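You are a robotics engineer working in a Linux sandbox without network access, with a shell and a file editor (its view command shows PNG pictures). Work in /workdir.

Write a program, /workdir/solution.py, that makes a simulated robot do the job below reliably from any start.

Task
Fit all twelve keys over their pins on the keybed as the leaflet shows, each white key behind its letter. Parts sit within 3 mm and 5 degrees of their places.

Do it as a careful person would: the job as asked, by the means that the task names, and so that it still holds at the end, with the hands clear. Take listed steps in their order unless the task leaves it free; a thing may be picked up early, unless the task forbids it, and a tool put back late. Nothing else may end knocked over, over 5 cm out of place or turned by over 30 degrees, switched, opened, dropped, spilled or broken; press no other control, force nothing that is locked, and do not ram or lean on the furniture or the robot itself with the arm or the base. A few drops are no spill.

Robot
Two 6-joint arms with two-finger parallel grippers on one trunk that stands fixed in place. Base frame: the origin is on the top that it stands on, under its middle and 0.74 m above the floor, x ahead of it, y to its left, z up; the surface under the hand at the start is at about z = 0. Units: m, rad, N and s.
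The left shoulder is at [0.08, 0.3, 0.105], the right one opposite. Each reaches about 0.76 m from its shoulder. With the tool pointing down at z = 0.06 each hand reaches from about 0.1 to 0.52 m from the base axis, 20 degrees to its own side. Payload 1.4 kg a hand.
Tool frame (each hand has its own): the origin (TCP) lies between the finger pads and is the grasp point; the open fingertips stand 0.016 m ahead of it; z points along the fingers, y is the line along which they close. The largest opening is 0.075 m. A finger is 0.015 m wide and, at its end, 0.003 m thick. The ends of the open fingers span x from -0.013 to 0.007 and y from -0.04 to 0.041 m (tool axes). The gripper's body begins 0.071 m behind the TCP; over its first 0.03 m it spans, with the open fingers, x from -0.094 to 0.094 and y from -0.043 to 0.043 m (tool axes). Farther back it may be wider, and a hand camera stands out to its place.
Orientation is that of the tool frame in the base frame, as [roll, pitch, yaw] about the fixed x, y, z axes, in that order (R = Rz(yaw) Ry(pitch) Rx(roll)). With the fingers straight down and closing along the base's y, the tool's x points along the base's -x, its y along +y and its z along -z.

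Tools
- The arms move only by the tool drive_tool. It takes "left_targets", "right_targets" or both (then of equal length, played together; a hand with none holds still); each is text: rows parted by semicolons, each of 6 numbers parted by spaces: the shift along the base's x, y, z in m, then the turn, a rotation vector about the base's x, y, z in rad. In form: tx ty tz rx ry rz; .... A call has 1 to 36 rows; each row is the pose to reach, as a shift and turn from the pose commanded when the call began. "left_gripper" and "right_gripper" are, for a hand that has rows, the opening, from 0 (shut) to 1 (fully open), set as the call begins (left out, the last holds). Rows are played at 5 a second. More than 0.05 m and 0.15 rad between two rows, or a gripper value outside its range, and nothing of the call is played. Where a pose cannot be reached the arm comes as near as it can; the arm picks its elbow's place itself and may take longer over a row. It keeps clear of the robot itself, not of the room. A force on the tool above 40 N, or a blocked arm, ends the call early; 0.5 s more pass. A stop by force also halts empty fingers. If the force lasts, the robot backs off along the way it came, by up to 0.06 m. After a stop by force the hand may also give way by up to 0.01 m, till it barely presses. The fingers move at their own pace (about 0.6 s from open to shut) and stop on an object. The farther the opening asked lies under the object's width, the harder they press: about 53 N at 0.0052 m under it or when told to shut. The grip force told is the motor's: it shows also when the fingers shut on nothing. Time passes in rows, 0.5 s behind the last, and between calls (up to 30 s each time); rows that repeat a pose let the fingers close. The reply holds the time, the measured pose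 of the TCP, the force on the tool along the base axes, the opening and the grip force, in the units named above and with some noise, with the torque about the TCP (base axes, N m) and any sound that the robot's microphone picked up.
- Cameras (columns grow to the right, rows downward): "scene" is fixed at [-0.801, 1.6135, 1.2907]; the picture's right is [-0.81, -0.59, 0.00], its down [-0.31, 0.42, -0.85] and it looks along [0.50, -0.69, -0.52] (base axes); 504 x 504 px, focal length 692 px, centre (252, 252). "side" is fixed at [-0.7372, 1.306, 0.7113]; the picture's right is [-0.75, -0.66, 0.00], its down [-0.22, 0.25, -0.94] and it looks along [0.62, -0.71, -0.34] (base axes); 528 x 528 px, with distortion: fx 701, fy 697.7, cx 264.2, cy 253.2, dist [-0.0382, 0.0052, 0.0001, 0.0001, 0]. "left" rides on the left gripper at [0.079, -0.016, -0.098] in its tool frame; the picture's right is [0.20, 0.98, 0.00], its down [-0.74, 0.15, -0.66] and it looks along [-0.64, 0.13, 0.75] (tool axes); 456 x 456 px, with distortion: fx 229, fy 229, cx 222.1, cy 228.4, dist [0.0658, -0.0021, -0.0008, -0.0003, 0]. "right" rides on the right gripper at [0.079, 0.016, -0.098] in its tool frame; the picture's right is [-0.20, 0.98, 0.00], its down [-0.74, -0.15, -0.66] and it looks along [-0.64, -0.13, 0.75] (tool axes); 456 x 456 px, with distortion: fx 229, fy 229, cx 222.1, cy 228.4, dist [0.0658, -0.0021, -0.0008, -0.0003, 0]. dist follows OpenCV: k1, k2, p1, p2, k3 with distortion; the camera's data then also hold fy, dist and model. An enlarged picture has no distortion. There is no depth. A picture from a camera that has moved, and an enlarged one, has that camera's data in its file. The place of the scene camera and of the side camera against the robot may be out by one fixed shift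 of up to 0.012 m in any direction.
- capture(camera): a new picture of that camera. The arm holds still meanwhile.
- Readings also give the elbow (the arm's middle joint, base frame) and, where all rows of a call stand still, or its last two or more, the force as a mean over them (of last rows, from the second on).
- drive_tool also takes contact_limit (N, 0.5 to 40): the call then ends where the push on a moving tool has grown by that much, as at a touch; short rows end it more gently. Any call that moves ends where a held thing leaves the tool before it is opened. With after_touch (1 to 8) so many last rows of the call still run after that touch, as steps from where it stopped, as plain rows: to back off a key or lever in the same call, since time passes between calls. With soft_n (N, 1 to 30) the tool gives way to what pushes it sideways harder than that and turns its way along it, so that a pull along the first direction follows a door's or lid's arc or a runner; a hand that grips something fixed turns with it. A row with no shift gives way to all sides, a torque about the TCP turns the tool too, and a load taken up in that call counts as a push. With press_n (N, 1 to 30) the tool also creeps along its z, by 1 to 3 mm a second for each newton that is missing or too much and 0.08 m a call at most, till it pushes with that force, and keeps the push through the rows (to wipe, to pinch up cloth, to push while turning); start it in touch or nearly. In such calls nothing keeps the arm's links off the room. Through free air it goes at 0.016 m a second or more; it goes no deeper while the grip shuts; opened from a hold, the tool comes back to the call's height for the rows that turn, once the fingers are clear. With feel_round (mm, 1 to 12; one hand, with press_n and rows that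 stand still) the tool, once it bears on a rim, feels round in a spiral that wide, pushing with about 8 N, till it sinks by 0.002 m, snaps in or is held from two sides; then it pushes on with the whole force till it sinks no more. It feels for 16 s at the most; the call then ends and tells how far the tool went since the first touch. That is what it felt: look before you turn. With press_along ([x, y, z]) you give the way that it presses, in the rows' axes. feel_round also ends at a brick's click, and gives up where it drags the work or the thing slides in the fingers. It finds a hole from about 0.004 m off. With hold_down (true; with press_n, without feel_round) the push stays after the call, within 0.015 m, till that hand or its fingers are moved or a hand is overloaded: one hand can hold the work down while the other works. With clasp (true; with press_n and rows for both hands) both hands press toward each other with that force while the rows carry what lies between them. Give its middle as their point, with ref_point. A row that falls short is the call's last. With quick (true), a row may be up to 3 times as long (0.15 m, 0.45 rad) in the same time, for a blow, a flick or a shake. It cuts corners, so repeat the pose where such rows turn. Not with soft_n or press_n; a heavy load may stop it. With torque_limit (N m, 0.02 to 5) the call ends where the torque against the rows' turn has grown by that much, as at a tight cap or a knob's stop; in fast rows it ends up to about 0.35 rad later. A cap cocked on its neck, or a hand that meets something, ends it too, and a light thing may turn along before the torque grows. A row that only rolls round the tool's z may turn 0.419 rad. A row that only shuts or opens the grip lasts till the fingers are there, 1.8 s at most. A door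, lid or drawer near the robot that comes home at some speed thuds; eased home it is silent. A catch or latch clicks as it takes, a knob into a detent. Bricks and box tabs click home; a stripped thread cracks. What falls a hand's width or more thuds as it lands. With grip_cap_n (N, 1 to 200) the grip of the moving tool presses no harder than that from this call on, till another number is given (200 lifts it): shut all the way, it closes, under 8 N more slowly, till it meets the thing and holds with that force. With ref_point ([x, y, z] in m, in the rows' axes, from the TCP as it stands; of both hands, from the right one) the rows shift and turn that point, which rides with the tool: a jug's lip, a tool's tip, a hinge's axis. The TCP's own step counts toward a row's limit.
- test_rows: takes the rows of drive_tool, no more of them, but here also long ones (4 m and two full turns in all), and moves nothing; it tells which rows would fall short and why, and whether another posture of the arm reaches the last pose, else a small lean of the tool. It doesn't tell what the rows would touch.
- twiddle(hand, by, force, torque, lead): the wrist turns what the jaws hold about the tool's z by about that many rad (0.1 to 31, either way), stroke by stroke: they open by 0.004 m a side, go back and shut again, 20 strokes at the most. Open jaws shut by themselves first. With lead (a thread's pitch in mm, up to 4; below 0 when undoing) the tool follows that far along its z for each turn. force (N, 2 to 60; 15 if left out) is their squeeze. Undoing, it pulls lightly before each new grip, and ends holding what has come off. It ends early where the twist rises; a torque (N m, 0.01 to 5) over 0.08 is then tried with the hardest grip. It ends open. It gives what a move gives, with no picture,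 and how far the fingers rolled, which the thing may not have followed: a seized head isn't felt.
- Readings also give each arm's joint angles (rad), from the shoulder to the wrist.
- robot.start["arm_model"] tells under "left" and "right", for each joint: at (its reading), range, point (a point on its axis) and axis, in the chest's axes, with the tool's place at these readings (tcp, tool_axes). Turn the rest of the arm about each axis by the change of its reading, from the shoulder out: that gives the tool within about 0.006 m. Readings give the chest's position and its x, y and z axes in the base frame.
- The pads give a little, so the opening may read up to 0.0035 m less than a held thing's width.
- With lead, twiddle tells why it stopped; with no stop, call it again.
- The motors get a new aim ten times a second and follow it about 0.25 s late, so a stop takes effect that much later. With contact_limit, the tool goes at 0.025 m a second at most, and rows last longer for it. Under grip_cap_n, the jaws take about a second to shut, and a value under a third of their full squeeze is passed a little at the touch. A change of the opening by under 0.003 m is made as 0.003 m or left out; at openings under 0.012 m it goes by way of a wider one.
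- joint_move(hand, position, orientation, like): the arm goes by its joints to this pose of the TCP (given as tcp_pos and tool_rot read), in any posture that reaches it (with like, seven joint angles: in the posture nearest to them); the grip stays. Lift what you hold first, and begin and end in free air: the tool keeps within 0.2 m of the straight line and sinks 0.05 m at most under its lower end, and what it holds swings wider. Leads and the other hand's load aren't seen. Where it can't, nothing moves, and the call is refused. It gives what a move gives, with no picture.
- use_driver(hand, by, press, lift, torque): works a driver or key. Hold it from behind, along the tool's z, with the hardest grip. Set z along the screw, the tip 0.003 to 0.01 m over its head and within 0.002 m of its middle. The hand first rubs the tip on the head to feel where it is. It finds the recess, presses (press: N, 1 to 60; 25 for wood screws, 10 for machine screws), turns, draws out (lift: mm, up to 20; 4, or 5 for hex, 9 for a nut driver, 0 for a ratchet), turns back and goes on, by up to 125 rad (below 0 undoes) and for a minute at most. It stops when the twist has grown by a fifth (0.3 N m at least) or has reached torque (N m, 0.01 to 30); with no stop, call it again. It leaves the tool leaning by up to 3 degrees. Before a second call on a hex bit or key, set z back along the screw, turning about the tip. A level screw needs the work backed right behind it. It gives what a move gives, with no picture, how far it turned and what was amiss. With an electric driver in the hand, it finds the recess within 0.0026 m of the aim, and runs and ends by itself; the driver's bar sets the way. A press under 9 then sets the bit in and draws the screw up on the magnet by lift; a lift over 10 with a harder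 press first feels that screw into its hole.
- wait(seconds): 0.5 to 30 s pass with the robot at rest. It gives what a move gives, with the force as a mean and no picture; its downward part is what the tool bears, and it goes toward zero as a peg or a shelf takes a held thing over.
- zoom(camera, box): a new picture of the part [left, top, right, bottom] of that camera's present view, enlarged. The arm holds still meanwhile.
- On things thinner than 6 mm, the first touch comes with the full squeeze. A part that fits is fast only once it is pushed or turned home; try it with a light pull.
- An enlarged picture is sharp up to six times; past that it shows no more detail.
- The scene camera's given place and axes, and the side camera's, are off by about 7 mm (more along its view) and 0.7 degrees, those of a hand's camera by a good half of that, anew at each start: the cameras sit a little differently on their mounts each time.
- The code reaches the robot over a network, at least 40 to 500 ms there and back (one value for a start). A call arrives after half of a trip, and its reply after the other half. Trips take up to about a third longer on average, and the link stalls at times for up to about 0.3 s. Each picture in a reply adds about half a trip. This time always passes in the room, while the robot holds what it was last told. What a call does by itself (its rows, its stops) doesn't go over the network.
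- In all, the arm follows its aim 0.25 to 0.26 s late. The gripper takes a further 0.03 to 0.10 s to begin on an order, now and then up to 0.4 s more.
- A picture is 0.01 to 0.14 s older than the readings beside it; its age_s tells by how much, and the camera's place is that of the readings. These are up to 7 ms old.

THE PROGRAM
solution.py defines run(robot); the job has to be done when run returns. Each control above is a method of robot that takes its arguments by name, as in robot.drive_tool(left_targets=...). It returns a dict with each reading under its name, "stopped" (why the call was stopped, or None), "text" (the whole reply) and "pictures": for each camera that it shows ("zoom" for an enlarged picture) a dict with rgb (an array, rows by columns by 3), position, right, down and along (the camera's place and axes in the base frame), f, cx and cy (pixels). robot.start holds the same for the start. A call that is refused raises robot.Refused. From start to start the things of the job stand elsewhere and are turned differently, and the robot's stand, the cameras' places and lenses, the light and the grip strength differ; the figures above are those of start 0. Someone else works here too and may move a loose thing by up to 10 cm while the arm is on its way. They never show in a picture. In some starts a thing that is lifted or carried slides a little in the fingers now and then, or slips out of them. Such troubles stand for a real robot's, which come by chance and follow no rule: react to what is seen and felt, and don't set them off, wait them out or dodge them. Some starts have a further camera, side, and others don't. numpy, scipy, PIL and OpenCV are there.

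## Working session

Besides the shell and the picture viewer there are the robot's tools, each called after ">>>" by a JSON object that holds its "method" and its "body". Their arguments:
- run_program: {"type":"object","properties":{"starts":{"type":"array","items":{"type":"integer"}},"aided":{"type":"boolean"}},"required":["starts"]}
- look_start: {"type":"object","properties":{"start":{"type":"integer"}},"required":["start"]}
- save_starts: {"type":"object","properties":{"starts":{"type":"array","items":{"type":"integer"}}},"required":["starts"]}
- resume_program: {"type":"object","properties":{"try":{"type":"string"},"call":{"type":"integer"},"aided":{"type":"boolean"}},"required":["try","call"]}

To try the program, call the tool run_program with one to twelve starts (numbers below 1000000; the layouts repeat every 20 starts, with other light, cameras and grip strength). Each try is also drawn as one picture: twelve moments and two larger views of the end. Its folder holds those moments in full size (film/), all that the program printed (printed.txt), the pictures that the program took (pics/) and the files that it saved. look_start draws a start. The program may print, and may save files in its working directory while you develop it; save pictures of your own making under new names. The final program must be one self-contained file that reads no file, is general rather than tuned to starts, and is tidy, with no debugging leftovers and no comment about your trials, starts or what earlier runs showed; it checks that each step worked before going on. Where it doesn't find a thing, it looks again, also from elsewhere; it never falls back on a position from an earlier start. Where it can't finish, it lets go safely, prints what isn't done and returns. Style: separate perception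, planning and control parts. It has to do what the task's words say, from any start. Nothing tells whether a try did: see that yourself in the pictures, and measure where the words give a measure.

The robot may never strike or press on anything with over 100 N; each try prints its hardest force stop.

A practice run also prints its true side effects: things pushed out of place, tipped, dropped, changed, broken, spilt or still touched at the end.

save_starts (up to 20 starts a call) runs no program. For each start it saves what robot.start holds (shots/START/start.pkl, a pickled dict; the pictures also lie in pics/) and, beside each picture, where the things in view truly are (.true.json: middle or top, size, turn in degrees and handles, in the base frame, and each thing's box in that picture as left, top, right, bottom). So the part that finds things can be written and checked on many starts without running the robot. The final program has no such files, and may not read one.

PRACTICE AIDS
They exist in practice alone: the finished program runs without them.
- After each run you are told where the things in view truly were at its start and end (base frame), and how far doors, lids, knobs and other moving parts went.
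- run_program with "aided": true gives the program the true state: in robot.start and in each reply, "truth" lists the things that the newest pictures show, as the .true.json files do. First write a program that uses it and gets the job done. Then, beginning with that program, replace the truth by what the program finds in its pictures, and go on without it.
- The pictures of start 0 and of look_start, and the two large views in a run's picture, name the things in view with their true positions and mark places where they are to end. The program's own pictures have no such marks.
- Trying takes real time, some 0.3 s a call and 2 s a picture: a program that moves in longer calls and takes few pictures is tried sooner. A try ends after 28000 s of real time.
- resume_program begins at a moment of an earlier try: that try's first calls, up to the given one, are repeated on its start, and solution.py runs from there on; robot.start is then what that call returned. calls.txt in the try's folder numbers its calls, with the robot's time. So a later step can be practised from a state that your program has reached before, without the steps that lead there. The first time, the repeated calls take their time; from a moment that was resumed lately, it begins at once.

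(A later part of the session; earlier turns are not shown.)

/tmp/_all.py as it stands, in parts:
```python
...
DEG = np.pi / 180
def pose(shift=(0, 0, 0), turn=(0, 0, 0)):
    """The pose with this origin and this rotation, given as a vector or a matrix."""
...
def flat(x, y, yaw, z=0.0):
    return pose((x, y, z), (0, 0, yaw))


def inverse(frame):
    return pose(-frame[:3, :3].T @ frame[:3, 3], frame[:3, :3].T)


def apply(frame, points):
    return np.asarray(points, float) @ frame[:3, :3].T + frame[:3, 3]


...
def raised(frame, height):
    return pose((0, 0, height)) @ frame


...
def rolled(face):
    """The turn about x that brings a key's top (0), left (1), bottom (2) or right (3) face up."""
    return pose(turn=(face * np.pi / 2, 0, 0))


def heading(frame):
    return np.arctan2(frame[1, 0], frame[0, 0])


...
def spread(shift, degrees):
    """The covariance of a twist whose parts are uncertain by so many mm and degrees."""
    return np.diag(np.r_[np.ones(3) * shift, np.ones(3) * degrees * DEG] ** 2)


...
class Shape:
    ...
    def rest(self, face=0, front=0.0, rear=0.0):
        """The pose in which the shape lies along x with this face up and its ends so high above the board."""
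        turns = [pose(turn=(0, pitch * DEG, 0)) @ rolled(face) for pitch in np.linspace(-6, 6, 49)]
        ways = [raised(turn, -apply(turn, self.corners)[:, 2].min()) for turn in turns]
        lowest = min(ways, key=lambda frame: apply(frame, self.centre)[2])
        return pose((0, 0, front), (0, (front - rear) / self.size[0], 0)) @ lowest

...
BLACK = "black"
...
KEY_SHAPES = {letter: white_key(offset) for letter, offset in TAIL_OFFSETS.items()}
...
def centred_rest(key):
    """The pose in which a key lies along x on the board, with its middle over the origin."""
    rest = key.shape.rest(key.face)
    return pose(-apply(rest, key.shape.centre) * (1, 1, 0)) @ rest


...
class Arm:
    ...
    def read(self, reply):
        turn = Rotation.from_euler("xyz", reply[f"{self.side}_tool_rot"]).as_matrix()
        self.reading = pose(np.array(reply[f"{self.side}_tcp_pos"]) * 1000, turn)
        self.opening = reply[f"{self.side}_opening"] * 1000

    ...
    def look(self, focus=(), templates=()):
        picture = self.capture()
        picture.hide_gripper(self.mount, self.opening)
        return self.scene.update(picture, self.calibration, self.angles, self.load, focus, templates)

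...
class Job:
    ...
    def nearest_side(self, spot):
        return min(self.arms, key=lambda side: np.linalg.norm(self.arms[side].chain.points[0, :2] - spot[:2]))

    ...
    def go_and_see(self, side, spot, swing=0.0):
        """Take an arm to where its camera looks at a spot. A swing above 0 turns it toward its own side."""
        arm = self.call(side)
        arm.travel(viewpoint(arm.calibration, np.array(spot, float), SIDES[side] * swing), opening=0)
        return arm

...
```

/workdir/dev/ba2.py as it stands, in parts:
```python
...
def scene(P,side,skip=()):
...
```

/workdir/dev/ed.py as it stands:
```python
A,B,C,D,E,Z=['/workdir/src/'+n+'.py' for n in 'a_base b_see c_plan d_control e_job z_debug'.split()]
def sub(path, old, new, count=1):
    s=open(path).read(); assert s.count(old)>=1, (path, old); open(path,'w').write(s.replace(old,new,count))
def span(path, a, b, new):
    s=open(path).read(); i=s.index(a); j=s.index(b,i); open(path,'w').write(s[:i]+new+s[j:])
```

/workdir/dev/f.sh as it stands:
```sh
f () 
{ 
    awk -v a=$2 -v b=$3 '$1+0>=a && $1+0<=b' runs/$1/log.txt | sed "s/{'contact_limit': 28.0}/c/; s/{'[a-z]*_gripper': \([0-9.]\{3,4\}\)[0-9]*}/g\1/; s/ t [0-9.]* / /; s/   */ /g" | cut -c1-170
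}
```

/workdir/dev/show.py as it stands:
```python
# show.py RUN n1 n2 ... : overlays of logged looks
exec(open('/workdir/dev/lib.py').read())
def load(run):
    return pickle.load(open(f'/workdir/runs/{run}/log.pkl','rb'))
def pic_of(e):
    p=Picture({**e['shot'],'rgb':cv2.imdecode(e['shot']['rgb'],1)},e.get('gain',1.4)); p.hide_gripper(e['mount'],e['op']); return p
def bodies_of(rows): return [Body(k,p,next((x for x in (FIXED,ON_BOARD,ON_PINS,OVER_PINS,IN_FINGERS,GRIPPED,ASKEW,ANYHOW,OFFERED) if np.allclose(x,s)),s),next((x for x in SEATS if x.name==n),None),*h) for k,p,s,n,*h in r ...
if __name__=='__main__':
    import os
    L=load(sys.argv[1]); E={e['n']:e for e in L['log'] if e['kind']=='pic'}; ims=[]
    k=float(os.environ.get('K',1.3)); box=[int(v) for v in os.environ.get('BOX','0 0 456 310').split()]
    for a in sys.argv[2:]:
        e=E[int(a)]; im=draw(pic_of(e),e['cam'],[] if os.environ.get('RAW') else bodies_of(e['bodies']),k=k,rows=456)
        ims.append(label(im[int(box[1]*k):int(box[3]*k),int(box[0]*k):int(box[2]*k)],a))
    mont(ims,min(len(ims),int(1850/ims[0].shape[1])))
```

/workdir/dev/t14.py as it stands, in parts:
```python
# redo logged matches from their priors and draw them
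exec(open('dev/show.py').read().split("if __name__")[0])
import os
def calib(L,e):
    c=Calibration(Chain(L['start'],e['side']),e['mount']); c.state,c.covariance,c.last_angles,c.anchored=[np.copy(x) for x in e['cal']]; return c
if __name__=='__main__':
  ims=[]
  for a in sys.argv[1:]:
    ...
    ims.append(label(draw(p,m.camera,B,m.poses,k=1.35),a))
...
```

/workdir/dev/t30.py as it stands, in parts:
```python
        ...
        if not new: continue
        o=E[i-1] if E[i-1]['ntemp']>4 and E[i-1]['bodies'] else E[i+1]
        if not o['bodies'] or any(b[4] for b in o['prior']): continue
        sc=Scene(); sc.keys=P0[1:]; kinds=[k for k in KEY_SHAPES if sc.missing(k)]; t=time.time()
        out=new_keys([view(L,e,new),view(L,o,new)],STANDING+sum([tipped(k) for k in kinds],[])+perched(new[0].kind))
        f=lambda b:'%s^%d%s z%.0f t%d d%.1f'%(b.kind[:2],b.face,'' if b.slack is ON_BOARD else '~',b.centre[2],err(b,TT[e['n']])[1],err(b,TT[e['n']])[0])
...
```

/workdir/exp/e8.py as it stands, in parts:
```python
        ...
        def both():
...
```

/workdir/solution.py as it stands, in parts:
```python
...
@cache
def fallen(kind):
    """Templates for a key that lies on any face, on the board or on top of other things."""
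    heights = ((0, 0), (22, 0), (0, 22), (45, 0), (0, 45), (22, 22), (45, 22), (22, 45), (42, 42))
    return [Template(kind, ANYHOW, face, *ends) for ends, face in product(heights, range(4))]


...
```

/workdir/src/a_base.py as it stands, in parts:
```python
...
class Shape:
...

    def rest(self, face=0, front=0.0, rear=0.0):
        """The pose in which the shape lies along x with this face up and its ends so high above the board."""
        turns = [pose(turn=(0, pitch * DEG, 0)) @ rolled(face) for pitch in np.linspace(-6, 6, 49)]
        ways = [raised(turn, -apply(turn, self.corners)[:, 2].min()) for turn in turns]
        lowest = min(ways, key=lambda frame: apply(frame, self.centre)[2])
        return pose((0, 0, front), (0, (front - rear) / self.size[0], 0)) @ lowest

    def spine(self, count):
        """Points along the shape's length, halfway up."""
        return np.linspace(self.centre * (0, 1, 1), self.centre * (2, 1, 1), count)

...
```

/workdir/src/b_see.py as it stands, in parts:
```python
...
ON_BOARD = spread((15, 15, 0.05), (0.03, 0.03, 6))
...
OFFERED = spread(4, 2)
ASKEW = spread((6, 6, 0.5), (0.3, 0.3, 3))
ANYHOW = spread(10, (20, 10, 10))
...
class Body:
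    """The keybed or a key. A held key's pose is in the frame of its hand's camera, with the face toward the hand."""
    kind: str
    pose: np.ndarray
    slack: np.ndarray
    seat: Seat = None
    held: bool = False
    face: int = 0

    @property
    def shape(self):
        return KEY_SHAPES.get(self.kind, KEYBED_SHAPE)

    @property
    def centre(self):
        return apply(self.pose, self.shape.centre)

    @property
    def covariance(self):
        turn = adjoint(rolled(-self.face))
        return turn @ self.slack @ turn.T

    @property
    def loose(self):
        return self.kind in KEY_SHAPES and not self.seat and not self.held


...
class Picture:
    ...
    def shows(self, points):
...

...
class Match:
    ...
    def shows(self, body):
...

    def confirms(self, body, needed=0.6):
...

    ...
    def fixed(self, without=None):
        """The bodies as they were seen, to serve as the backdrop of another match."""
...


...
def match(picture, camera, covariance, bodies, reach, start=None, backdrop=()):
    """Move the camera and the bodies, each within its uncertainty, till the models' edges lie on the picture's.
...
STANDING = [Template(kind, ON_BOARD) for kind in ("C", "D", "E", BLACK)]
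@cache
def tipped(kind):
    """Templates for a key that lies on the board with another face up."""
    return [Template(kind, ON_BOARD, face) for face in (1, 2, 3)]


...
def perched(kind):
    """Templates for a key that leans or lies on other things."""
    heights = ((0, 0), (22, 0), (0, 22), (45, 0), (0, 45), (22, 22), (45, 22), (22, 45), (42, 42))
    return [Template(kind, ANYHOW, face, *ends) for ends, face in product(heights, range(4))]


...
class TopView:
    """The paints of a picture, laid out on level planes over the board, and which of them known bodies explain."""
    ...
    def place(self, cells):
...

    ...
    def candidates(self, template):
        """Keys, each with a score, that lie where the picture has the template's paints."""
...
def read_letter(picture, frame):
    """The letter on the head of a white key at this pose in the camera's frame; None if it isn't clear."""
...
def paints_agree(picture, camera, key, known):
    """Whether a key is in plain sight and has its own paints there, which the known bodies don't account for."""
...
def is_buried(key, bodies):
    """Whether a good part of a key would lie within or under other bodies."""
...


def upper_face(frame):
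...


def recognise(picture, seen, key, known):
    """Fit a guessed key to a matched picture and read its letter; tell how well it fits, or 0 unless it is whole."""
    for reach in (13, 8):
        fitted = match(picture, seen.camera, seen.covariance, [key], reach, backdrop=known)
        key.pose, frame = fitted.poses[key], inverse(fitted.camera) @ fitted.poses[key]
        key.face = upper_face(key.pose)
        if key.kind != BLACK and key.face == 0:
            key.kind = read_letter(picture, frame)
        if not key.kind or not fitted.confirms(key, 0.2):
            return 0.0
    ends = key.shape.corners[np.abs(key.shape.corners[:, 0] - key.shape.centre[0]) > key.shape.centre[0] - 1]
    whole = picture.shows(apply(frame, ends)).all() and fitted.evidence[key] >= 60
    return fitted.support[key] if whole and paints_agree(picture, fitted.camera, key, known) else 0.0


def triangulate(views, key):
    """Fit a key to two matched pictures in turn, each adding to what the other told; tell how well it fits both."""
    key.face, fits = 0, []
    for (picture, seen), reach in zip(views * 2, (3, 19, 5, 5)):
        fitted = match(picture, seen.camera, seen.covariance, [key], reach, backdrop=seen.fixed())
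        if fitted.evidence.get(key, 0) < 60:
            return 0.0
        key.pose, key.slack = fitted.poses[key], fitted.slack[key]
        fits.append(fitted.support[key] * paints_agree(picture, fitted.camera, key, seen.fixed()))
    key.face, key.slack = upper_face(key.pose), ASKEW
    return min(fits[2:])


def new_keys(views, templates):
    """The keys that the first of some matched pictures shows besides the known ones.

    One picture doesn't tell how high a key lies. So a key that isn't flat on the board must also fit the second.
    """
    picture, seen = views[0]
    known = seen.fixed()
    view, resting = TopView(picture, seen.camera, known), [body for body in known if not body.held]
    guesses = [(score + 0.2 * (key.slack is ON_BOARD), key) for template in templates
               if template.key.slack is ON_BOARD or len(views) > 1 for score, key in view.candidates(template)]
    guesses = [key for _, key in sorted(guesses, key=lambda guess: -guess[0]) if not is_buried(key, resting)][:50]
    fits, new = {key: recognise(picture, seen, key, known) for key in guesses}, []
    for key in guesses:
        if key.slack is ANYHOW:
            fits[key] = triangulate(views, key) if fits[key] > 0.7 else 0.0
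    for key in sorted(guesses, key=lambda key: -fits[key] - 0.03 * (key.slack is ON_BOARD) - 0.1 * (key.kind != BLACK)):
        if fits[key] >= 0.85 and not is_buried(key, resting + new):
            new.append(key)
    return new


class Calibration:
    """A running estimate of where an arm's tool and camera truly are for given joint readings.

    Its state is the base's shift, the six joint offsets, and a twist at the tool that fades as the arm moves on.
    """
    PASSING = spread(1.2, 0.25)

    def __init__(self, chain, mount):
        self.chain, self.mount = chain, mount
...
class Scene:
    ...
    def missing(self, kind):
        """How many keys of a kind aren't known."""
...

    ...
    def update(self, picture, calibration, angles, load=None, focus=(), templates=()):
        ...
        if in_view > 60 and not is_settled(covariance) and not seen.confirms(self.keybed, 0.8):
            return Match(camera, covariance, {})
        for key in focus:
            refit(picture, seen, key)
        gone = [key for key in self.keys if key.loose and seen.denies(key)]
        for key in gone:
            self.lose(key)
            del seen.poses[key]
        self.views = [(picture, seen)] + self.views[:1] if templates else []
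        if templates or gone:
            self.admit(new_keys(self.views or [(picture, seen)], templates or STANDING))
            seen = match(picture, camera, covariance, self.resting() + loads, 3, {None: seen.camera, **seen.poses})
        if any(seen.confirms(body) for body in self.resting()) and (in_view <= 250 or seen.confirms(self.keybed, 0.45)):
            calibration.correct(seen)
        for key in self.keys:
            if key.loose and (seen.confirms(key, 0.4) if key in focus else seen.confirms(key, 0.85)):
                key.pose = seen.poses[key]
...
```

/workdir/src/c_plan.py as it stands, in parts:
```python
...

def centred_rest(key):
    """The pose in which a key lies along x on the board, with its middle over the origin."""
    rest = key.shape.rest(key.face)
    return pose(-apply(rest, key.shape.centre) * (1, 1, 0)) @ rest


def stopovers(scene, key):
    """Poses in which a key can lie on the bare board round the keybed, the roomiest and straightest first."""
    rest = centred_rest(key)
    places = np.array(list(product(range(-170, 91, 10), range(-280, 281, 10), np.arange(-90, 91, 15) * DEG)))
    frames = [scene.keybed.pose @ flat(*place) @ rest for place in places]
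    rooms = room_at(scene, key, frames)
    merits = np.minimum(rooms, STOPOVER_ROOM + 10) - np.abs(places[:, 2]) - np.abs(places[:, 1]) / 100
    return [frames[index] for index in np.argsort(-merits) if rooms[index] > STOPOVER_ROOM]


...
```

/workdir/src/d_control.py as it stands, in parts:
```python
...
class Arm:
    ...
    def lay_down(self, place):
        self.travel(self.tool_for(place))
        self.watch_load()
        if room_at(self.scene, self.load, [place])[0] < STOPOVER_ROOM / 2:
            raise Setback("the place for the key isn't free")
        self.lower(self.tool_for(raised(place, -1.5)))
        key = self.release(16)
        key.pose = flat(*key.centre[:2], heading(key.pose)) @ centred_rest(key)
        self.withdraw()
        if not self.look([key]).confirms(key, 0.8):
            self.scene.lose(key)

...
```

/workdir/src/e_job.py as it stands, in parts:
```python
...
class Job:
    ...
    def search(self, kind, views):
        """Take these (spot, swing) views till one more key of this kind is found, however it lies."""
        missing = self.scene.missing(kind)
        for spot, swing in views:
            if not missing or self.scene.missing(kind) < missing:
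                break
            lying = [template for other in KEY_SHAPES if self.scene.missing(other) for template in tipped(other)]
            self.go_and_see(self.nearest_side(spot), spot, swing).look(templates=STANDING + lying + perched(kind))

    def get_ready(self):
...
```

```bash
cd /workdir; cat > /tmp/p.py <<'EOF'
exec(open('/workdir/dev/ed.py').read())
span(B,'''@cache
def tipped(kind):''',"    heights = ((0, 0)",'''@cache
def fallen(kind):
    """Templates for a key that lies on any face: first on the board, then on top of other things."""
''')
span(B,"def triangulate(","class Calibration",'''def triangulate(views, key):
    """Fit a key to two matched pictures in turn, each adding to what the other told; tell how well it fits both."""
    key.face, fits = 0, []
    for (picture, seen), reach in zip(views[::-1] * 2, (19, 8, 5, 3)):
        fitted = match(picture, seen.camera, seen.covariance, [key], reach, backdrop=seen.fixed())
        if fitted.evidence.get(key, 0) < 45:
            return 0.0
        key.pose, key.slack = fitted.poses[key], fitted.slack[key]
        fits.append(fitted.support[key])
    key.face, key.slack = upper_face(key.pose), ASKEW
    return min(fits[2:]) * paints_agree(picture, fitted.camera, key, seen.fixed())


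def new_keys(views, templates):
    """The keys that the first of some matched pictures shows besides the known ones.

    One picture doesn't tell how high a key lies. So a key that doesn't stand on the board must also fit the second.
    """
    picture, seen = views[0]
    known = seen.fixed()
    view, resting = TopView(picture, seen.camera, known), [body for body in known if not body.held]
    guesses = [guess for template in (templates if views[1:] else STANDING) for guess in view.candidates(template)]
    guesses = [key for _, key in sorted(guesses, key=lambda guess: -guess[0]) if not is_buried(key, resting)][:60]
    fits, new = {key: recognise(picture, seen, key, known, views) for key in guesses}, []
    # A black key's shape also fits part of a white one.
    for key in sorted(guesses, key=lambda key: -fits[key] - 0.05 * (key.slack is ON_BOARD) + 0.1 * (key.kind == BLACK)):
        if fits[key] >= 0.85 and not is_buried(key, resting + new):
            new.append(key)
    return new


''')
span(B,"def recognise(","def triangulate(",'')
sub(B,"def new_keys(views",'''def recognise(views, key):
    """Fit a guessed key to matched pictures and read its letter; tell how well it fits, or 0 unless it is whole."""
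    picture, seen = views[0]
    for reach in (13, 8):
        fitted = match(picture, seen.camera, seen.covariance, [key], reach, backdrop=seen.fixed())
        key.pose, frame = fitted.poses[key], inverse(fitted.camera) @ fitted.poses[key]
        key.face = upper_face(key.pose)
        if key.kind != BLACK and key.face == 0:
            key.kind = read_letter(picture, frame)
        if not key.kind or not fitted.confirms(key, 0.2):
            return 0.0
    ends = key.shape.corners[np.abs(key.shape.corners[:, 0] - key.shape.centre[0]) > key.shape.centre[0] - 1]
    if not picture.shows(apply(frame, ends)).all() or fitted.evidence[key] < 60:
        return 0.0
    fit = fitted.support[key] * paints_agree(picture, fitted.camera, key, seen.fixed())
    if key.slack is ON_BOARD or fit < 0.7:
        return fit
    key.slack = fitted.slack[key]
    return triangulate(views, key)


def new_keys(views''')
sub(B,'''    known = seen.fixed()
    view, resting = TopView(picture, seen.camera, known), [body for body in known if not body.held]
''','''    view, resting = TopView(picture, seen.camera, seen.fixed()), [body for body in seen.fixed() if not body.held]
''')
sub(B,"recognise(picture, seen, key, known, views)","recognise(views, key)")
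sub(E,'''            lying = [template for other in KEY_SHAPES if self.scene.missing(other) for template in tipped(other)]
            self.go_and_see(self.nearest_side(spot), spot, swing).look(templates=STANDING + lying + perched(kind))
''','''            others = [fallen(other)[:4] for other in KEY_SHAPES if other != kind and self.scene.missing(other)]
            self.go_and_see(self.nearest_side(spot), spot, swing).look(templates=sum(others, STANDING + fallen(kind)))
''')
EOF
python /tmp/p.py
sed -i 's/STANDING+sum(\[tipped(k) for k in kinds\],\[\])+perched(new\[0\].kind)/STANDING+sum([fallen(k)[:4] for k in kinds if k!=new[0].kind],[])+fallen(new[0].kind)/' dev/t30.py
sed -i "s/o=E\[i-1\] if E\[i-1\]\['ntemp'\]>4 and E\[i-1\]\['bodies'\] else E\[i+1\]/o=E[i-1] if E[i-1]['ntemp']>4 and E[i-1]['bodies'] and os.environ.get('PREV') else E[i+1]/; 2i import os" dev/t30.py
export OMP_NUM_THREADS=1 OPENBLAS_NUM_THREADS=1
(python dev/t30.py 018_start25 018_start10{0,1,2} > /tmp/o1.txt 2>&1 &) ; timeout 570 python dev/t30.py 018_start10{3,4,5} 018_start120 > /tmp/o2.txt 2>&1; cat /tmp/o1.txt /tmp/o2.txt
```

```text
25:172+174 base 139 12s old ['E^2~ z9 t180 d1.2'] NEW ['E^2~ z8 t180 d2.9']
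25:209+211 base 112 13s old ['E^2~ z10 t180 d1.1'] NEW ['E^2~ z10 t180 d0.9']
25:240+243 base 597 10s old ['E^2~ z26 t180 d64.1'] NEW []
25:265+267 base 81 12s old ['F^2~ z30 t0 d9.3'] NEW []
25:269+271 base 246 9s old ['E^1~ z30 t0 d24.7'] NEW []
25:310+312 base 272 14s old ['F^3~ z12 t90 d0.9'] NEW []
25:399+401 base 118 12s old ['F^0~ z32 t0 d0.5'] NEW ['F^0~ z32 t0 d0.4']
25:422+424 base 116 10s old ['F^0~ z32 t0 d0.5'] NEW []
25:481+483 base 165 14s old ['A^0~ z22 t9 d1.2'] NEW ['A^0~ z22 t9 d1.1']
25:496+498 base 91 19s old ['A^1~ z28 t87 d0.6'] NEW ['A^1~ z28 t87 d0.5']
25:556+565 base 428 15s old ['A^2~ z51 t32 d18.3'] NEW []
25:605+607 base 313 10s old ['A^0~ z37 t5 d0.5'] NEW []
25:641+644 base 421 10s old ['bl^1~ z15 t130 d1.0'] NEW []
25:660+663 base 157 11s old ['bl^0~ z52 t0 d0.7'] NEW ['bl^0~ z52 t0 d0.5']
25:714+717 base 232 10s old ['bl^3~ z7 t90 d1.3', 'bl^2~ z46 t90 d45.4'] NEW ['bl^3~ z6 t90 d0.8']
25:762+765 base 438 10s old ['bl^2~ z38 t130 d119.4'] NEW []
25:825+828 base 318 6s old ['bl^2~ z28 t0 d22.6', 'bl^0~ z35 t0 d21.3'] NEW ['bl^0 z16 t0 d0.5']
25:834+836 base 77 10s old ['bl^2~ z42 t0 d73.3'] NEW []
25:838+840 base 172 15s old ['E^2~ z9 t180 d1.3'] NEW ['B^2~ z11 t180 d2.3']
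25:855+857 base 98 19s old ['E^3~ z45 t180 d36.3'] NEW []
25:872+874 base 125 16s old ['E^2~ z9 t180 d0.8'] NEW []
25:971+974 base 415 16s old ['E^2~ z10 t180 d0.4'] NEW []
25:992+994 base 105 13s old ['bl^1~ z2 t90 d4.8'] NEW ['bl^1~ z6 t90 d0.6']
25:1004+1006 base 109 15s old ['E^2~ z11 t180 d1.0'] NEW []
25:1017+1019 base 68 10s old ['bl^1~ z9 t90 d3.8'] NEW ['bl^1~ z9 t90 d3.6']
100:54+56 base 133 19s old ['C^3~ z11 t90 d1.4'] NEW ['C^3~ z11 t90 d1.4']
100:67+69 base 53 20s old ['C^1~ z32 t89 d9.3'] NEW ['C^3~ z24 t89 d1.7']
100:84+86 base 53 18s old ['C^3~ z24 t89 d1.2'] NEW ['C^3~ z23 t89 d1.0']
101:122+124 base 100 19s old ['D^1~ z36 t76 d1.5'] NEW ['D^1~ z36 t76 d1.3']
101:317+320 base 511 8s old ['B^0~ z31 t0 d1.8'] NEW []
101:375+377 base 36 6s old ['bl^0~ z38 t0 d2.1'] NEW ['bl^0~ z37 t0 d0.9']
101:416+419 base 92 10s old ['bl^3~ z21 t90 d1.7', 'bl^3~ z31 t90 d9.9'] NEW ['bl^3~ z21 t90 d1.6']
101:451+454 base 75 11s old ['bl^3~ z7 t90 d1.4', 'bl^0~ z42 t0 d49.3'] NEW ['bl^3~ z6 t90 d1.1']
101:604+606 base 198 8s old ['bl^0~ z21 t0 d8.0'] NEW []
102:207+210 base 508 13s old ['F^0~ z32 t0 d0.5'] NEW []
102:232+235 base 119 16s old ['G^0~ z32 t0 d0.8'] NEW []
102:272+274 base 137 14s old ['A^0~ z30 t14 d0.2'] NEW ['A^0~ z30 t14 d0.1']
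102:296+298 base 90 12s old ['A^0~ z53 t0 d1.3'] NEW ['A^0~ z52 t0 d0.9']
102:504+506 base 165 9s old ['bl^3~ z46 t0 d45.9'] NEW []
102:636+638 base 46 6s old ['bl^0~ z37 t0 d8.4'] NEW []
102:663+665 base 61 13s old ['bl^1~ z48 t90 d2.7'] NEW ['bl^1~ z48 t90 d2.2']
102:729+732 base 130 8s old ['bl^0~ z48 t31 d1.1'] NEW []
103:60+62 base 89 11s old ['C^0~ z46 t0 d0.4'] NEW ['C^0~ z46 t0 d0.3']
103:139+141 base 111 11s old ['D^0~ z32 t0 d0.7'] NEW []
103:206+208 base 101 12s old ['F^0~ z44 t2 d0.5'] NEW ['F^0~ z44 t2 d0.5']
103:224+227 base 183 18s old ['F^2~ z10 t90 d3.9'] NEW ['F^1~ z8 t90 d1.3']
103:229+232 base 286 11s old ['F^2~ z41 t0 d60.7'] NEW []
103:257+259 base 96 17s old ['F^1~ z12 t90 d7.0'] NEW ['F^1~ z7 t90 d1.9']
103:283+285 base 114 15s old ['F^1~ z9 t90 d2.0'] NEW []
103:359+361 base 149 11s old ['A^0~ z29 t14 d1.2'] NEW ['A^0~ z29 t14 d1.3']
104:126+128 base 76 17s old ['E^1~ z14 t90 d4.5'] NEW ['E^1~ z10 t90 d2.2']
104:145+147 base 85 10s old ['E^1~ z10 t90 d1.8'] NEW ['E^1~ z11 t90 d1.6']
104:230+232 base 91 16s old ['F^3~ z31 t58 d15.8'] NEW []
104:240+243 base 162 12s old ['F^3~ z43 t58 d0.6'] NEW []
104:271+273 base 53 8s old ['F^0~ z30 t14 d1.0'] NEW ['F^0~ z29 t14 d1.0']
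104:312+314 base 121 10s old ['G^0~ z38 t23 d0.9'] NEW ['G^0~ z38 t23 d0.9']
104:330+332 base 265 10s old ['E^1~ z9 t90 d3.4'] NEW ['E^1~ z12 t90 d1.8']
104:342+344 base 135 10s old ['G^0~ z37 t24 d0.7'] NEW ['G^0~ z37 t24 d0.8']
104:429+432 base 511 9s old ['B^3~ z34 t0 d31.0'] NEW []
104:523+525 base 118 11s old ['B^3~ z32 t0 d48.2'] NEW []
104:557+559 base 69 12s old ['bl^2~ z18 t0 d80.8'] NEW ['bl^2~ z17 t0 d81.4']
104:572+575 base 145 12s old ['bl^2~ z3 t0 d84.6'] NEW ['bl^0 z16 t0 d1.2', 'bl^2~ z6 t0 d84.3']
104:588+590 base 115 14s old ['bl^2~ z38 t0 d79.6'] NEW []
104:633+636 base 392 14s old ['B^3~ z29 t0 d48.9'] NEW []
104:675+677 base 103 14s old ['B^1~ z33 t0 d23.5'] NEW []
104:746+748 base 130 12s old ['E^1~ z9 t90 d3.1'] NEW ['E^1~ z12 t90 d1.6']
104:763+766 base 168 16s old ['E^2~ z18 t180 d7.8'] NEW []
104:786+789 base 75 18s old ['E^3~ z43 t110 d13.1'] NEW []
104:809+811 base 91 15s old ['E^1~ z43 t100 d2.0'] NEW ['E^1~ z42 t100 d1.1']
104:950+952 base 59 11s old ['E^0~ z48 t34 d1.4'] NEW ['E^0~ z47 t34 d0.8']
104:995+997 base 61 12s old ['E^0~ z49 t33 d1.4'] NEW ['E^0~ z49 t33 d0.5']
104:1045+1048 base 113 16s old ['B^1~ z35 t89 d1.0'] NEW []
104:1060+1062 base 157 19s old ['B^3~ z28 t0 d38.2'] NEW []
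105:243+245 base 92 16s old ['B^3~ z10 t90 d5.9'] NEW ['B^3~ z8 t90 d2.4']
105:269+272 base 153 11s old ['B^3~ z9 t90 d0.9'] NEW []
105:352+354 base 47 13s old ['bl^1~ z46 t90 d2.9'] NEW ['bl^1~ z46 t90 d2.7']
105:388+391 base 95 14s old ['bl^3~ z32 t94 d1.3'] NEW []
105:428+431 base 107 15s old ['bl^3~ z32 t95 d2.0'] NEW ['bl^3~ z31 t95 d1.3']
105:449+451 base 150 11s old ['bl^3~ z31 t94 d1.2'] NEW ['bl^3~ z31 t94 d1.1']
105:473+476 base 100 14s old ['bl^3~ z33 t94 d1.8'] NEW ['bl^3~ z32 t94 d1.0']
105:507+510 base 405 7s old ['bl^0~ z15 t0 d1.6'] NEW []
105:551+553 base 54 11s old ['bl^3~ z7 t90 d2.0', 'bl^3~ z13 t90 d7.7'] NEW ['bl^3~ z7 t90 d1.7']
105:562+565 base 558 9s old ['bl^2~ z34 t90 d33.5'] NEW []
105:703+706 base 238 13s old ['bl^3~ z48 t52 d4.4'] NEW []
120:193+196 base 104 8s old ['F^0~ z46 t28 d0.5'] NEW ['F^0~ z46 t28 d0.4']
120:229+232 base 220 8s old ['F^0~ z47 t28 d0.7'] NEW ['F^0~ z46 t28 d0.5']
120:403+405 base 98 9s old ['bl^1~ z45 t90 d3.7'] NEW ['bl^1~ z47 t90 d0.8']
120:522+525 base 302 2s old ['bl^0~ z31 t0 d16.7'] NEW []
```

```bash
cd /workdir; source dev/f.sh; f 018_start25 172 232 | grep -v "drive" | cut -c1-150; echo; f 018_start101 416 470 | grep -v "drive" | cut -c1-150
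```

```text
 172 look l 23.1s (-1.8 -0.6 0.2 0.0 -0.1 -0.3) ke:589/0.99 bl:51/0.98 bl:66/0.97 B:90/0.99 G:109/0.99 C:137/0.99 A:76/0.98 +E^2:106/0.99 
 172 PLAN 0.8s left face 2 station 140 bite 8.0 pitch 8 play 20 handover
 172 PICK left E(350 220 9) 
 172 REACH_ROUND left E(350 220 9) 
 174 look l 1.9s (-0.1 0.6 0.8 -0.7 -0.1 -0.1) ke:360/0.86 E^2:77/0.98 
 176 look l 1.9s (0.3 1.6 0.5 -0.2 0.0 0.2) ke:335/0.87 E^2:88/0.98 
 178 look l 1.5s (-0.2 0.5 0.0 -0.0 0.0 0.1) ke:330/0.90 E^2:84/0.98 
 180 look l 1.7s (-0.1 -0.1 -0.1 -0.1 -0.1 -0.0) ke:323/0.97 E^2:82/0.98 
 182 look l 1.3s (0.6 0.1 -0.8 -0.1 -0.1 -0.1) ke:294/0.94 E^2:81/0.94 
 184 look l 1.4s (0.1 0.2 -0.2 -0.0 -0.1 -0.0) ke:316/0.98 E^2:61/0.93 
 186 look l 1.6s (0.1 -1.5 -0.3 -0.1 -0.1 -0.5) ke:136/0.94 E^2:35/0.81 
 187 PRINT Key E: the hand doesn't settle at the key.
 187 PLAN 3.1s left face 2 station 66 bite 7.0 pitch 8 play 9 stopover 
 187 PICK left E(363 227 1) 
 187 REACH_ROUND left E(363 227 1) 
 190 look l 4.1s (0.6 1.3 -0.4 0.0 -0.2 0.6) ke:292/0.72 bl:81/0.64 C:110/0.66 GONE ['E'] 
 190 PRINT Key E: the key isn't where it was.
 190 SEARCH E 
 190 GO_AND_SEE left (363 227) 0.0
 193 look l 11.7s (0.1 -0.4 0.2 0.1 -0.1 -0.5) ke:555/0.97 bl:128/0.98 G:232/0.99 C:137/0.89 A:181/0.99 D:143/0.96 
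 193 GO_AND_SEE left (363 297) 0.0
 195 look l 19.1s (-0.0 0.3 0.1 -0.1 -0.1 -0.0) ke:235/0.98 bl:132/0.99 G:174/0.98 C:63/0.97 A:213/0.99 D:24/0.96 
 195 GO_AND_SEE left (363 157) 0.0
 197 look l 17.1s (0.3 0.3 -0.1 0.1 -0.1 0.2) ke:652/0.94 bl:91/0.50 F:72/0.94 bl:27/0.96 G:167/0.99 C:122/0.77 A:49/0.65 D:129/0.98 
 197 GO_AND_SEE left (293 227) 0.0
 199 look l 10.6s (-1.4 -0.4 -0.6 -0.3 -0.2 -0.2) ke:583/0.99 bl:90/0.99 bl:107/0.99 G:208/0.97 C:111/0.91 A:195/0.99 D:124/0.98 
 199 GO_AND_SEE left (433 227) 0.0
 201 look l 23.5s (0.7 0.3 0.4 -0.3 -0.1 -0.0) ke:402/0.95 bl:107/0.97 G:230/0.99 C:82/0.97 D:110/0.97 
 201 GO_AND_SEE left (363 227) 0.9
 203 look l 15.6s (-0.0 -1.0 0.1 -0.2 0.0 -0.1) ke:349/0.99 bl:100/0.92 bl:57/0.77 G:75/0.98 C:133/0.98 A:237/0.87 D:107/0.98 
 203 GO_AND_SEE left (363 297) 0.9
 205 look l 10.5s (0.6 2.3 -0.1 -0.0 0.1 0.1) bl:62/0.98 bl:123/0.99 G:201/0.99 A:142/0.99 
 205 GO_AND_SEE left (363 157) 0.9
 207 look l 11.8s (0.6 -0.2 0.1 0.1 -0.0 0.0) ke:533/0.99 bl:53/0.67 bl:109/0.84 G:92/0.98 C:151/0.99 A:219/0.82 D:145/0.98 
 207 GO_AND_SEE left (293 227) 0.9
 209 look l 18.1s (-0.6 -0.5 0.1 -0.0 -0.0 -0.2) ke:434/1.00 bl:99/0.94 bl:38/0.95 G:97/0.99 C:164/0.99 A:211/0.99 D:123/0.98 +E^2:170/0.98 
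 209 PLAN 0.6s left face 2 station 140 bite 8.0 pitch 8 play 20 handover
 209 PICK left E(350 220 10) 
 209 REACH_ROUND left E(350 220 10) 
 211 look l 1.5s (-0.1 0.3 -0.1 -0.1 -0.0 0.0) ke:333/0.87 E^2:90/0.98 
 213 look l 1.3s (0.4 1.1 -0.1 -0.1 -0.1 0.1) ke:197/0.81 E^2:77/0.98 
 215 look l 1.3s (0.5 1.0 0.5 -0.2 0.1 -0.1) ke:325/0.90 E^2:76/0.98 
 217 look l 1.6s (0.0 0.2 -0.1 -0.1 -0.1 0.0) ke:305/0.99 E^2:75/0.98 
 219 look l 1.5s (-0.4 -1.3 0.4 -0.1 0.1 -0.1) ke:158/0.92 E^2:50/0.97 
 221 look l 2.1s (-0.1 -0.5 0.4 -0.1 0.1 -0.2) ke:157/0.89 E^2:51/0.97 
 223 look l 1.6s (1.7 1.7 -1.4 -0.1 -0.1 -0.0) ke:205/0.99 E^2:65/0.93 
 224 PRINT Key E: the hand doesn't settle at the key.
 224 PLAN 3.5s left face 2 station 18 bite 7.0 pitch 32 play 9 stopover 
 224 PICK left E(363 228 -2) 
 224 REACH_ROUND left E(363 228 -2) 
 227 look l 1.5s (-2.0 1.2 -1.7 0.2 -0.3 -0.1) ke:300/0.85 E^2:99/0.68 
 229 look l 1.8s (-0.5 0.5 -0.1 -0.1 -0.1 0.2) ke:298/0.84 bl:69/0.70 E^2:93/0.68 
 231 look l 1.5s (1.2 -0.8 -0.1 -0.0 0.2 0.0) ke:85/0.84 E^2:63/0.51 
 231 PRINT Key E: the key doesn't look as expected.
 231 SEARCH E 
 231 GO_AND_SEE left (354 235) 0.0

 416 look l 17.2s (-0.2 0.3 -1.5 0.2 -0.0 0.3) ke:743/0.97 C:91/0.98 E:94/0.98 bl:56/0.81 G:82/0.98 F:45/0.97 D:90/0.92 +bl^3:45/0.97 +bl^3:80/0.93 GO
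 416 PLAN 0.5s right face 3 station 104 bite 8.0 pitch 8 play 20 handover
 417 PICK right black(254 12 31) 
 417 REACH_ROUND right black(254 12 31) 
 419 look r 1.8s (-0.7 0.2 -0.4 0.1 -0.3 0.0) ke:634/0.99 bl^3:30/0.91 
 421 look r 1.4s (-1.7 0.1 0.2 0.1 0.0 0.2) ke:521/0.99 bl^3:54/0.93 
 423 look r 1.7s (0.3 -0.7 0.7 0.0 -0.0 0.0) ke:639/0.99 bl^3:56/0.68 
 425 look r 2.0s (-0.1 -0.6 0.4 0.1 0.0 0.1) ke:536/0.99 bl^3:40/0.92 
 427 look r 1.7s (0.6 -0.6 0.4 0.1 -0.0 -0.1) ke:548/0.98 bl^3:31/0.58 bl^3:30/0.70 
 429 look r 2.4s (-0.4 0.0 0.3 0.1 0.0 0.0) ke:530/0.99 bl^3:39/0.81 
 431 look r 2.1s (-0.0 -0.3 0.3 0.0 -0.0 -0.0) ke:480/0.99 bl^3:35/0.84 
 432 PRINT Key D sharp: the hand doesn't settle at the key.
 432 PLAN 56.7s left face 3 station 45 bite 7.0 pitch 8 play 20 stopover 
 434 PICK left black(261 4 26) 
 434 REACH_ROUND left black(261 4 26) 
 436 look l 2.7s (-0.7 -0.1 -0.8 0.2 0.3 -0.2) ke:415/0.89 bl^3:65/0.90 
 438 look l 1.4s (-0.7 -1.7 0.3 0.2 -0.1 -0.2) ke:265/0.85 bl^3:64/0.77 
 440 look l 1.7s (0.1 -0.6 -0.3 0.1 -0.0 -0.1) ke:237/0.86 bl^3:54/0.76 
 443 look l 3.4s (0.5 -0.0 -0.5 -0.1 0.1 -0.0) ke:456/0.89 bl^3:37/0.19 *bl^3:75/0.70 hand (-51.4 -16.1 -11.6 -89.9 2.9 3.5)
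 443 LAY_DOWN left (234 -99 6)
 446 look l 3.3s (0.5 -1.3 0.8 -0.2 -0.1 -0.1) ke:390/0.99 *bl^3:88/0.52 GONE ['black'] hand (-51.4 -16.2 -11.6 -89.9 2.8 3.6)
 446 PRINT Key D sharp: the place for the key isn't free.
 446 PUT_AWAY left
 446 LAY_DOWN left (204 93 6)
 447 PRINT DROP black (248 10 51) yaw -62
 449 PRINT Key D sharp: the key has slipped from the fingers.
 449 SEARCH black 
 449 GO_AND_SEE left (238 31) 0.0
 451 look l 11.2s (0.5 -1.2 -0.0 0.1 0.1 -0.0) ke:845/0.97 A:117/0.98 C:113/0.98 E:98/0.98 bl:76/0.96 G:122/0.98 F:46/0.92 D:67/0.97 B:86/0.96 +bl^3:1
 451 PLAN 0.3s right face 3 station 104 bite 8.0 pitch 2 play 20 handover
 452 PICK right black(242 19 7) 
 452 REACH_ROUND right black(242 19 7) 
 454 look r 1.4s (1.6 -1.2 -0.3 -0.1 -0.1 -0.3) ke:235/0.96 bl^3:77/0.92 
 456 look r 1.9s (-0.6 -0.1 0.4 0.1 0.1 0.0) ke:106/0.90 bl^3:81/0.97 
 458 look r 1.6s (-0.3 -0.4 0.1 0.0 0.0 -0.1) ke:108/0.70 bl^3:83/0.97 
 460 look r 2.0s (-0.2 -0.5 0.3 0.0 -0.1 -0.1) ke:101/0.83 bl^3:85/0.97 
 462 look r 1.9s (0.0 -0.5 0.2 -0.0 0.0 -0.0) ke:100/0.83 bl^3:85/0.97 
 464 look r 2.0s (0.1 -0.3 0.2 0.0 -0.1 -0.1) ke:95/0.83 bl^3:83/0.97 
 466 look r 1.5s (-0.2 -0.5 0.4 -0.0 -0.1 0.0) ke:93/0.50 bl^3:83/0.97 
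 467 PRINT Key D sharp: the hand doesn't settle at the key.
 467 PLAN 44.9s left face 3 station 45 bite 7.0 pitch 8 play 20 stopover 
 469 PICK left black(243 18 5) 
 469 REACH_ROUND left black(243 18 5) 
```

```bash
cd /workdir; cat > /tmp/p.py <<'EOF'
exec(open('/workdir/dev/ed.py').read())
sub(B,"ASKEW = spread((6, 6, 0.5), (0.3, 0.3, 3))","ASKEW = spread((6, 6, 0.1), (0.1, 0.1, 3))")
span(B,"def triangulate(","        fitted = match(picture, seen.camera, seen.covariance, [key], reach, backdrop=seen.fixed())\n        if fitted.evidence.get",'''def triangulate(views, key):
    """Fit a key to two matched pictures in turn, each adding to what the other told; tell how well it fits both."""
    core = apply(key.pose, key.shape.core)
    others = [(picture, seen) for picture, seen in views[1:]
              if picture.shows(apply(inverse(seen.camera), core)).mean() > 0.6]
    if not others:
        return 0.0
    key.face, fits = 0, []
    for (picture, seen), reach in zip([others[0], views[0]] * 2, (19, 8, 5, 3)):
''')
sub(B,'''    key.face, key.slack = upper_face(key.pose), ASKEW
    return min(fits[2:]) * paints_agree(picture, fitted.camera, key, seen.fixed())
''','''    key.face, key.slack = upper_face(key.pose), ASKEW
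    fit = min(fits[2:]) * paints_agree(picture, fitted.camera, key, seen.fixed())
    if np.abs(apply(key.pose, key.shape.corners) - apply(key.flat_pose, key.shape.corners)).max() < 4:
        key.pose = key.flat_pose
    return fit
''')
sub(B,'''    @property
    def loose(self):''','''    @property
    def flat_pose(self):
        """The pose in which it would rest on the board at its place."""
        return flat(*self.centre[:2], heading(self.pose)) @ self.shape.rest(self.face)

    @property
    def loose(self):''')
span(A,"    def rest(self, face=0","    def spine",'''    def rest(self, face=0, front=0.0, rear=0.0):
        """The pose in which it lies along x over the origin, with this face up and its ends so high above the board."""
        turns = [pose(turn=(0, pitch * DEG, 0)) @ rolled(face) @ pose(-self.centre) for pitch in np.linspace(-6, 6, 49)]
        lowest = min((raised(turn, -apply(turn, self.corners)[:, 2].min()) for turn in turns),
                     key=lambda frame: apply(frame, self.centre)[2])
        return pose((0, 0, (front + rear) / 2), (0, (front - rear) / self.size[0], 0)) @ lowest

''')
span(C,"def centred_rest","def stopovers","")
sub(C,"    rest = centred_rest(key)\n","    rest = key.shape.rest(key.face)\n")
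sub(D,"flat(*key.centre[:2], heading(key.pose)) @ centred_rest(key)","key.flat_pose")
sub(B,"self.views[:1] if templates","self.views[:3] if templates")
sub(B,"So a key that doesn't stand on the board must also fit the second.","So a key that doesn't stand on the board must also fit another.")
EOF
python /tmp/p.py; RAW=1 K=1.3 python dev/show.py 018_start25 193 195 197 199 201 203
```

```text
(no output)
```

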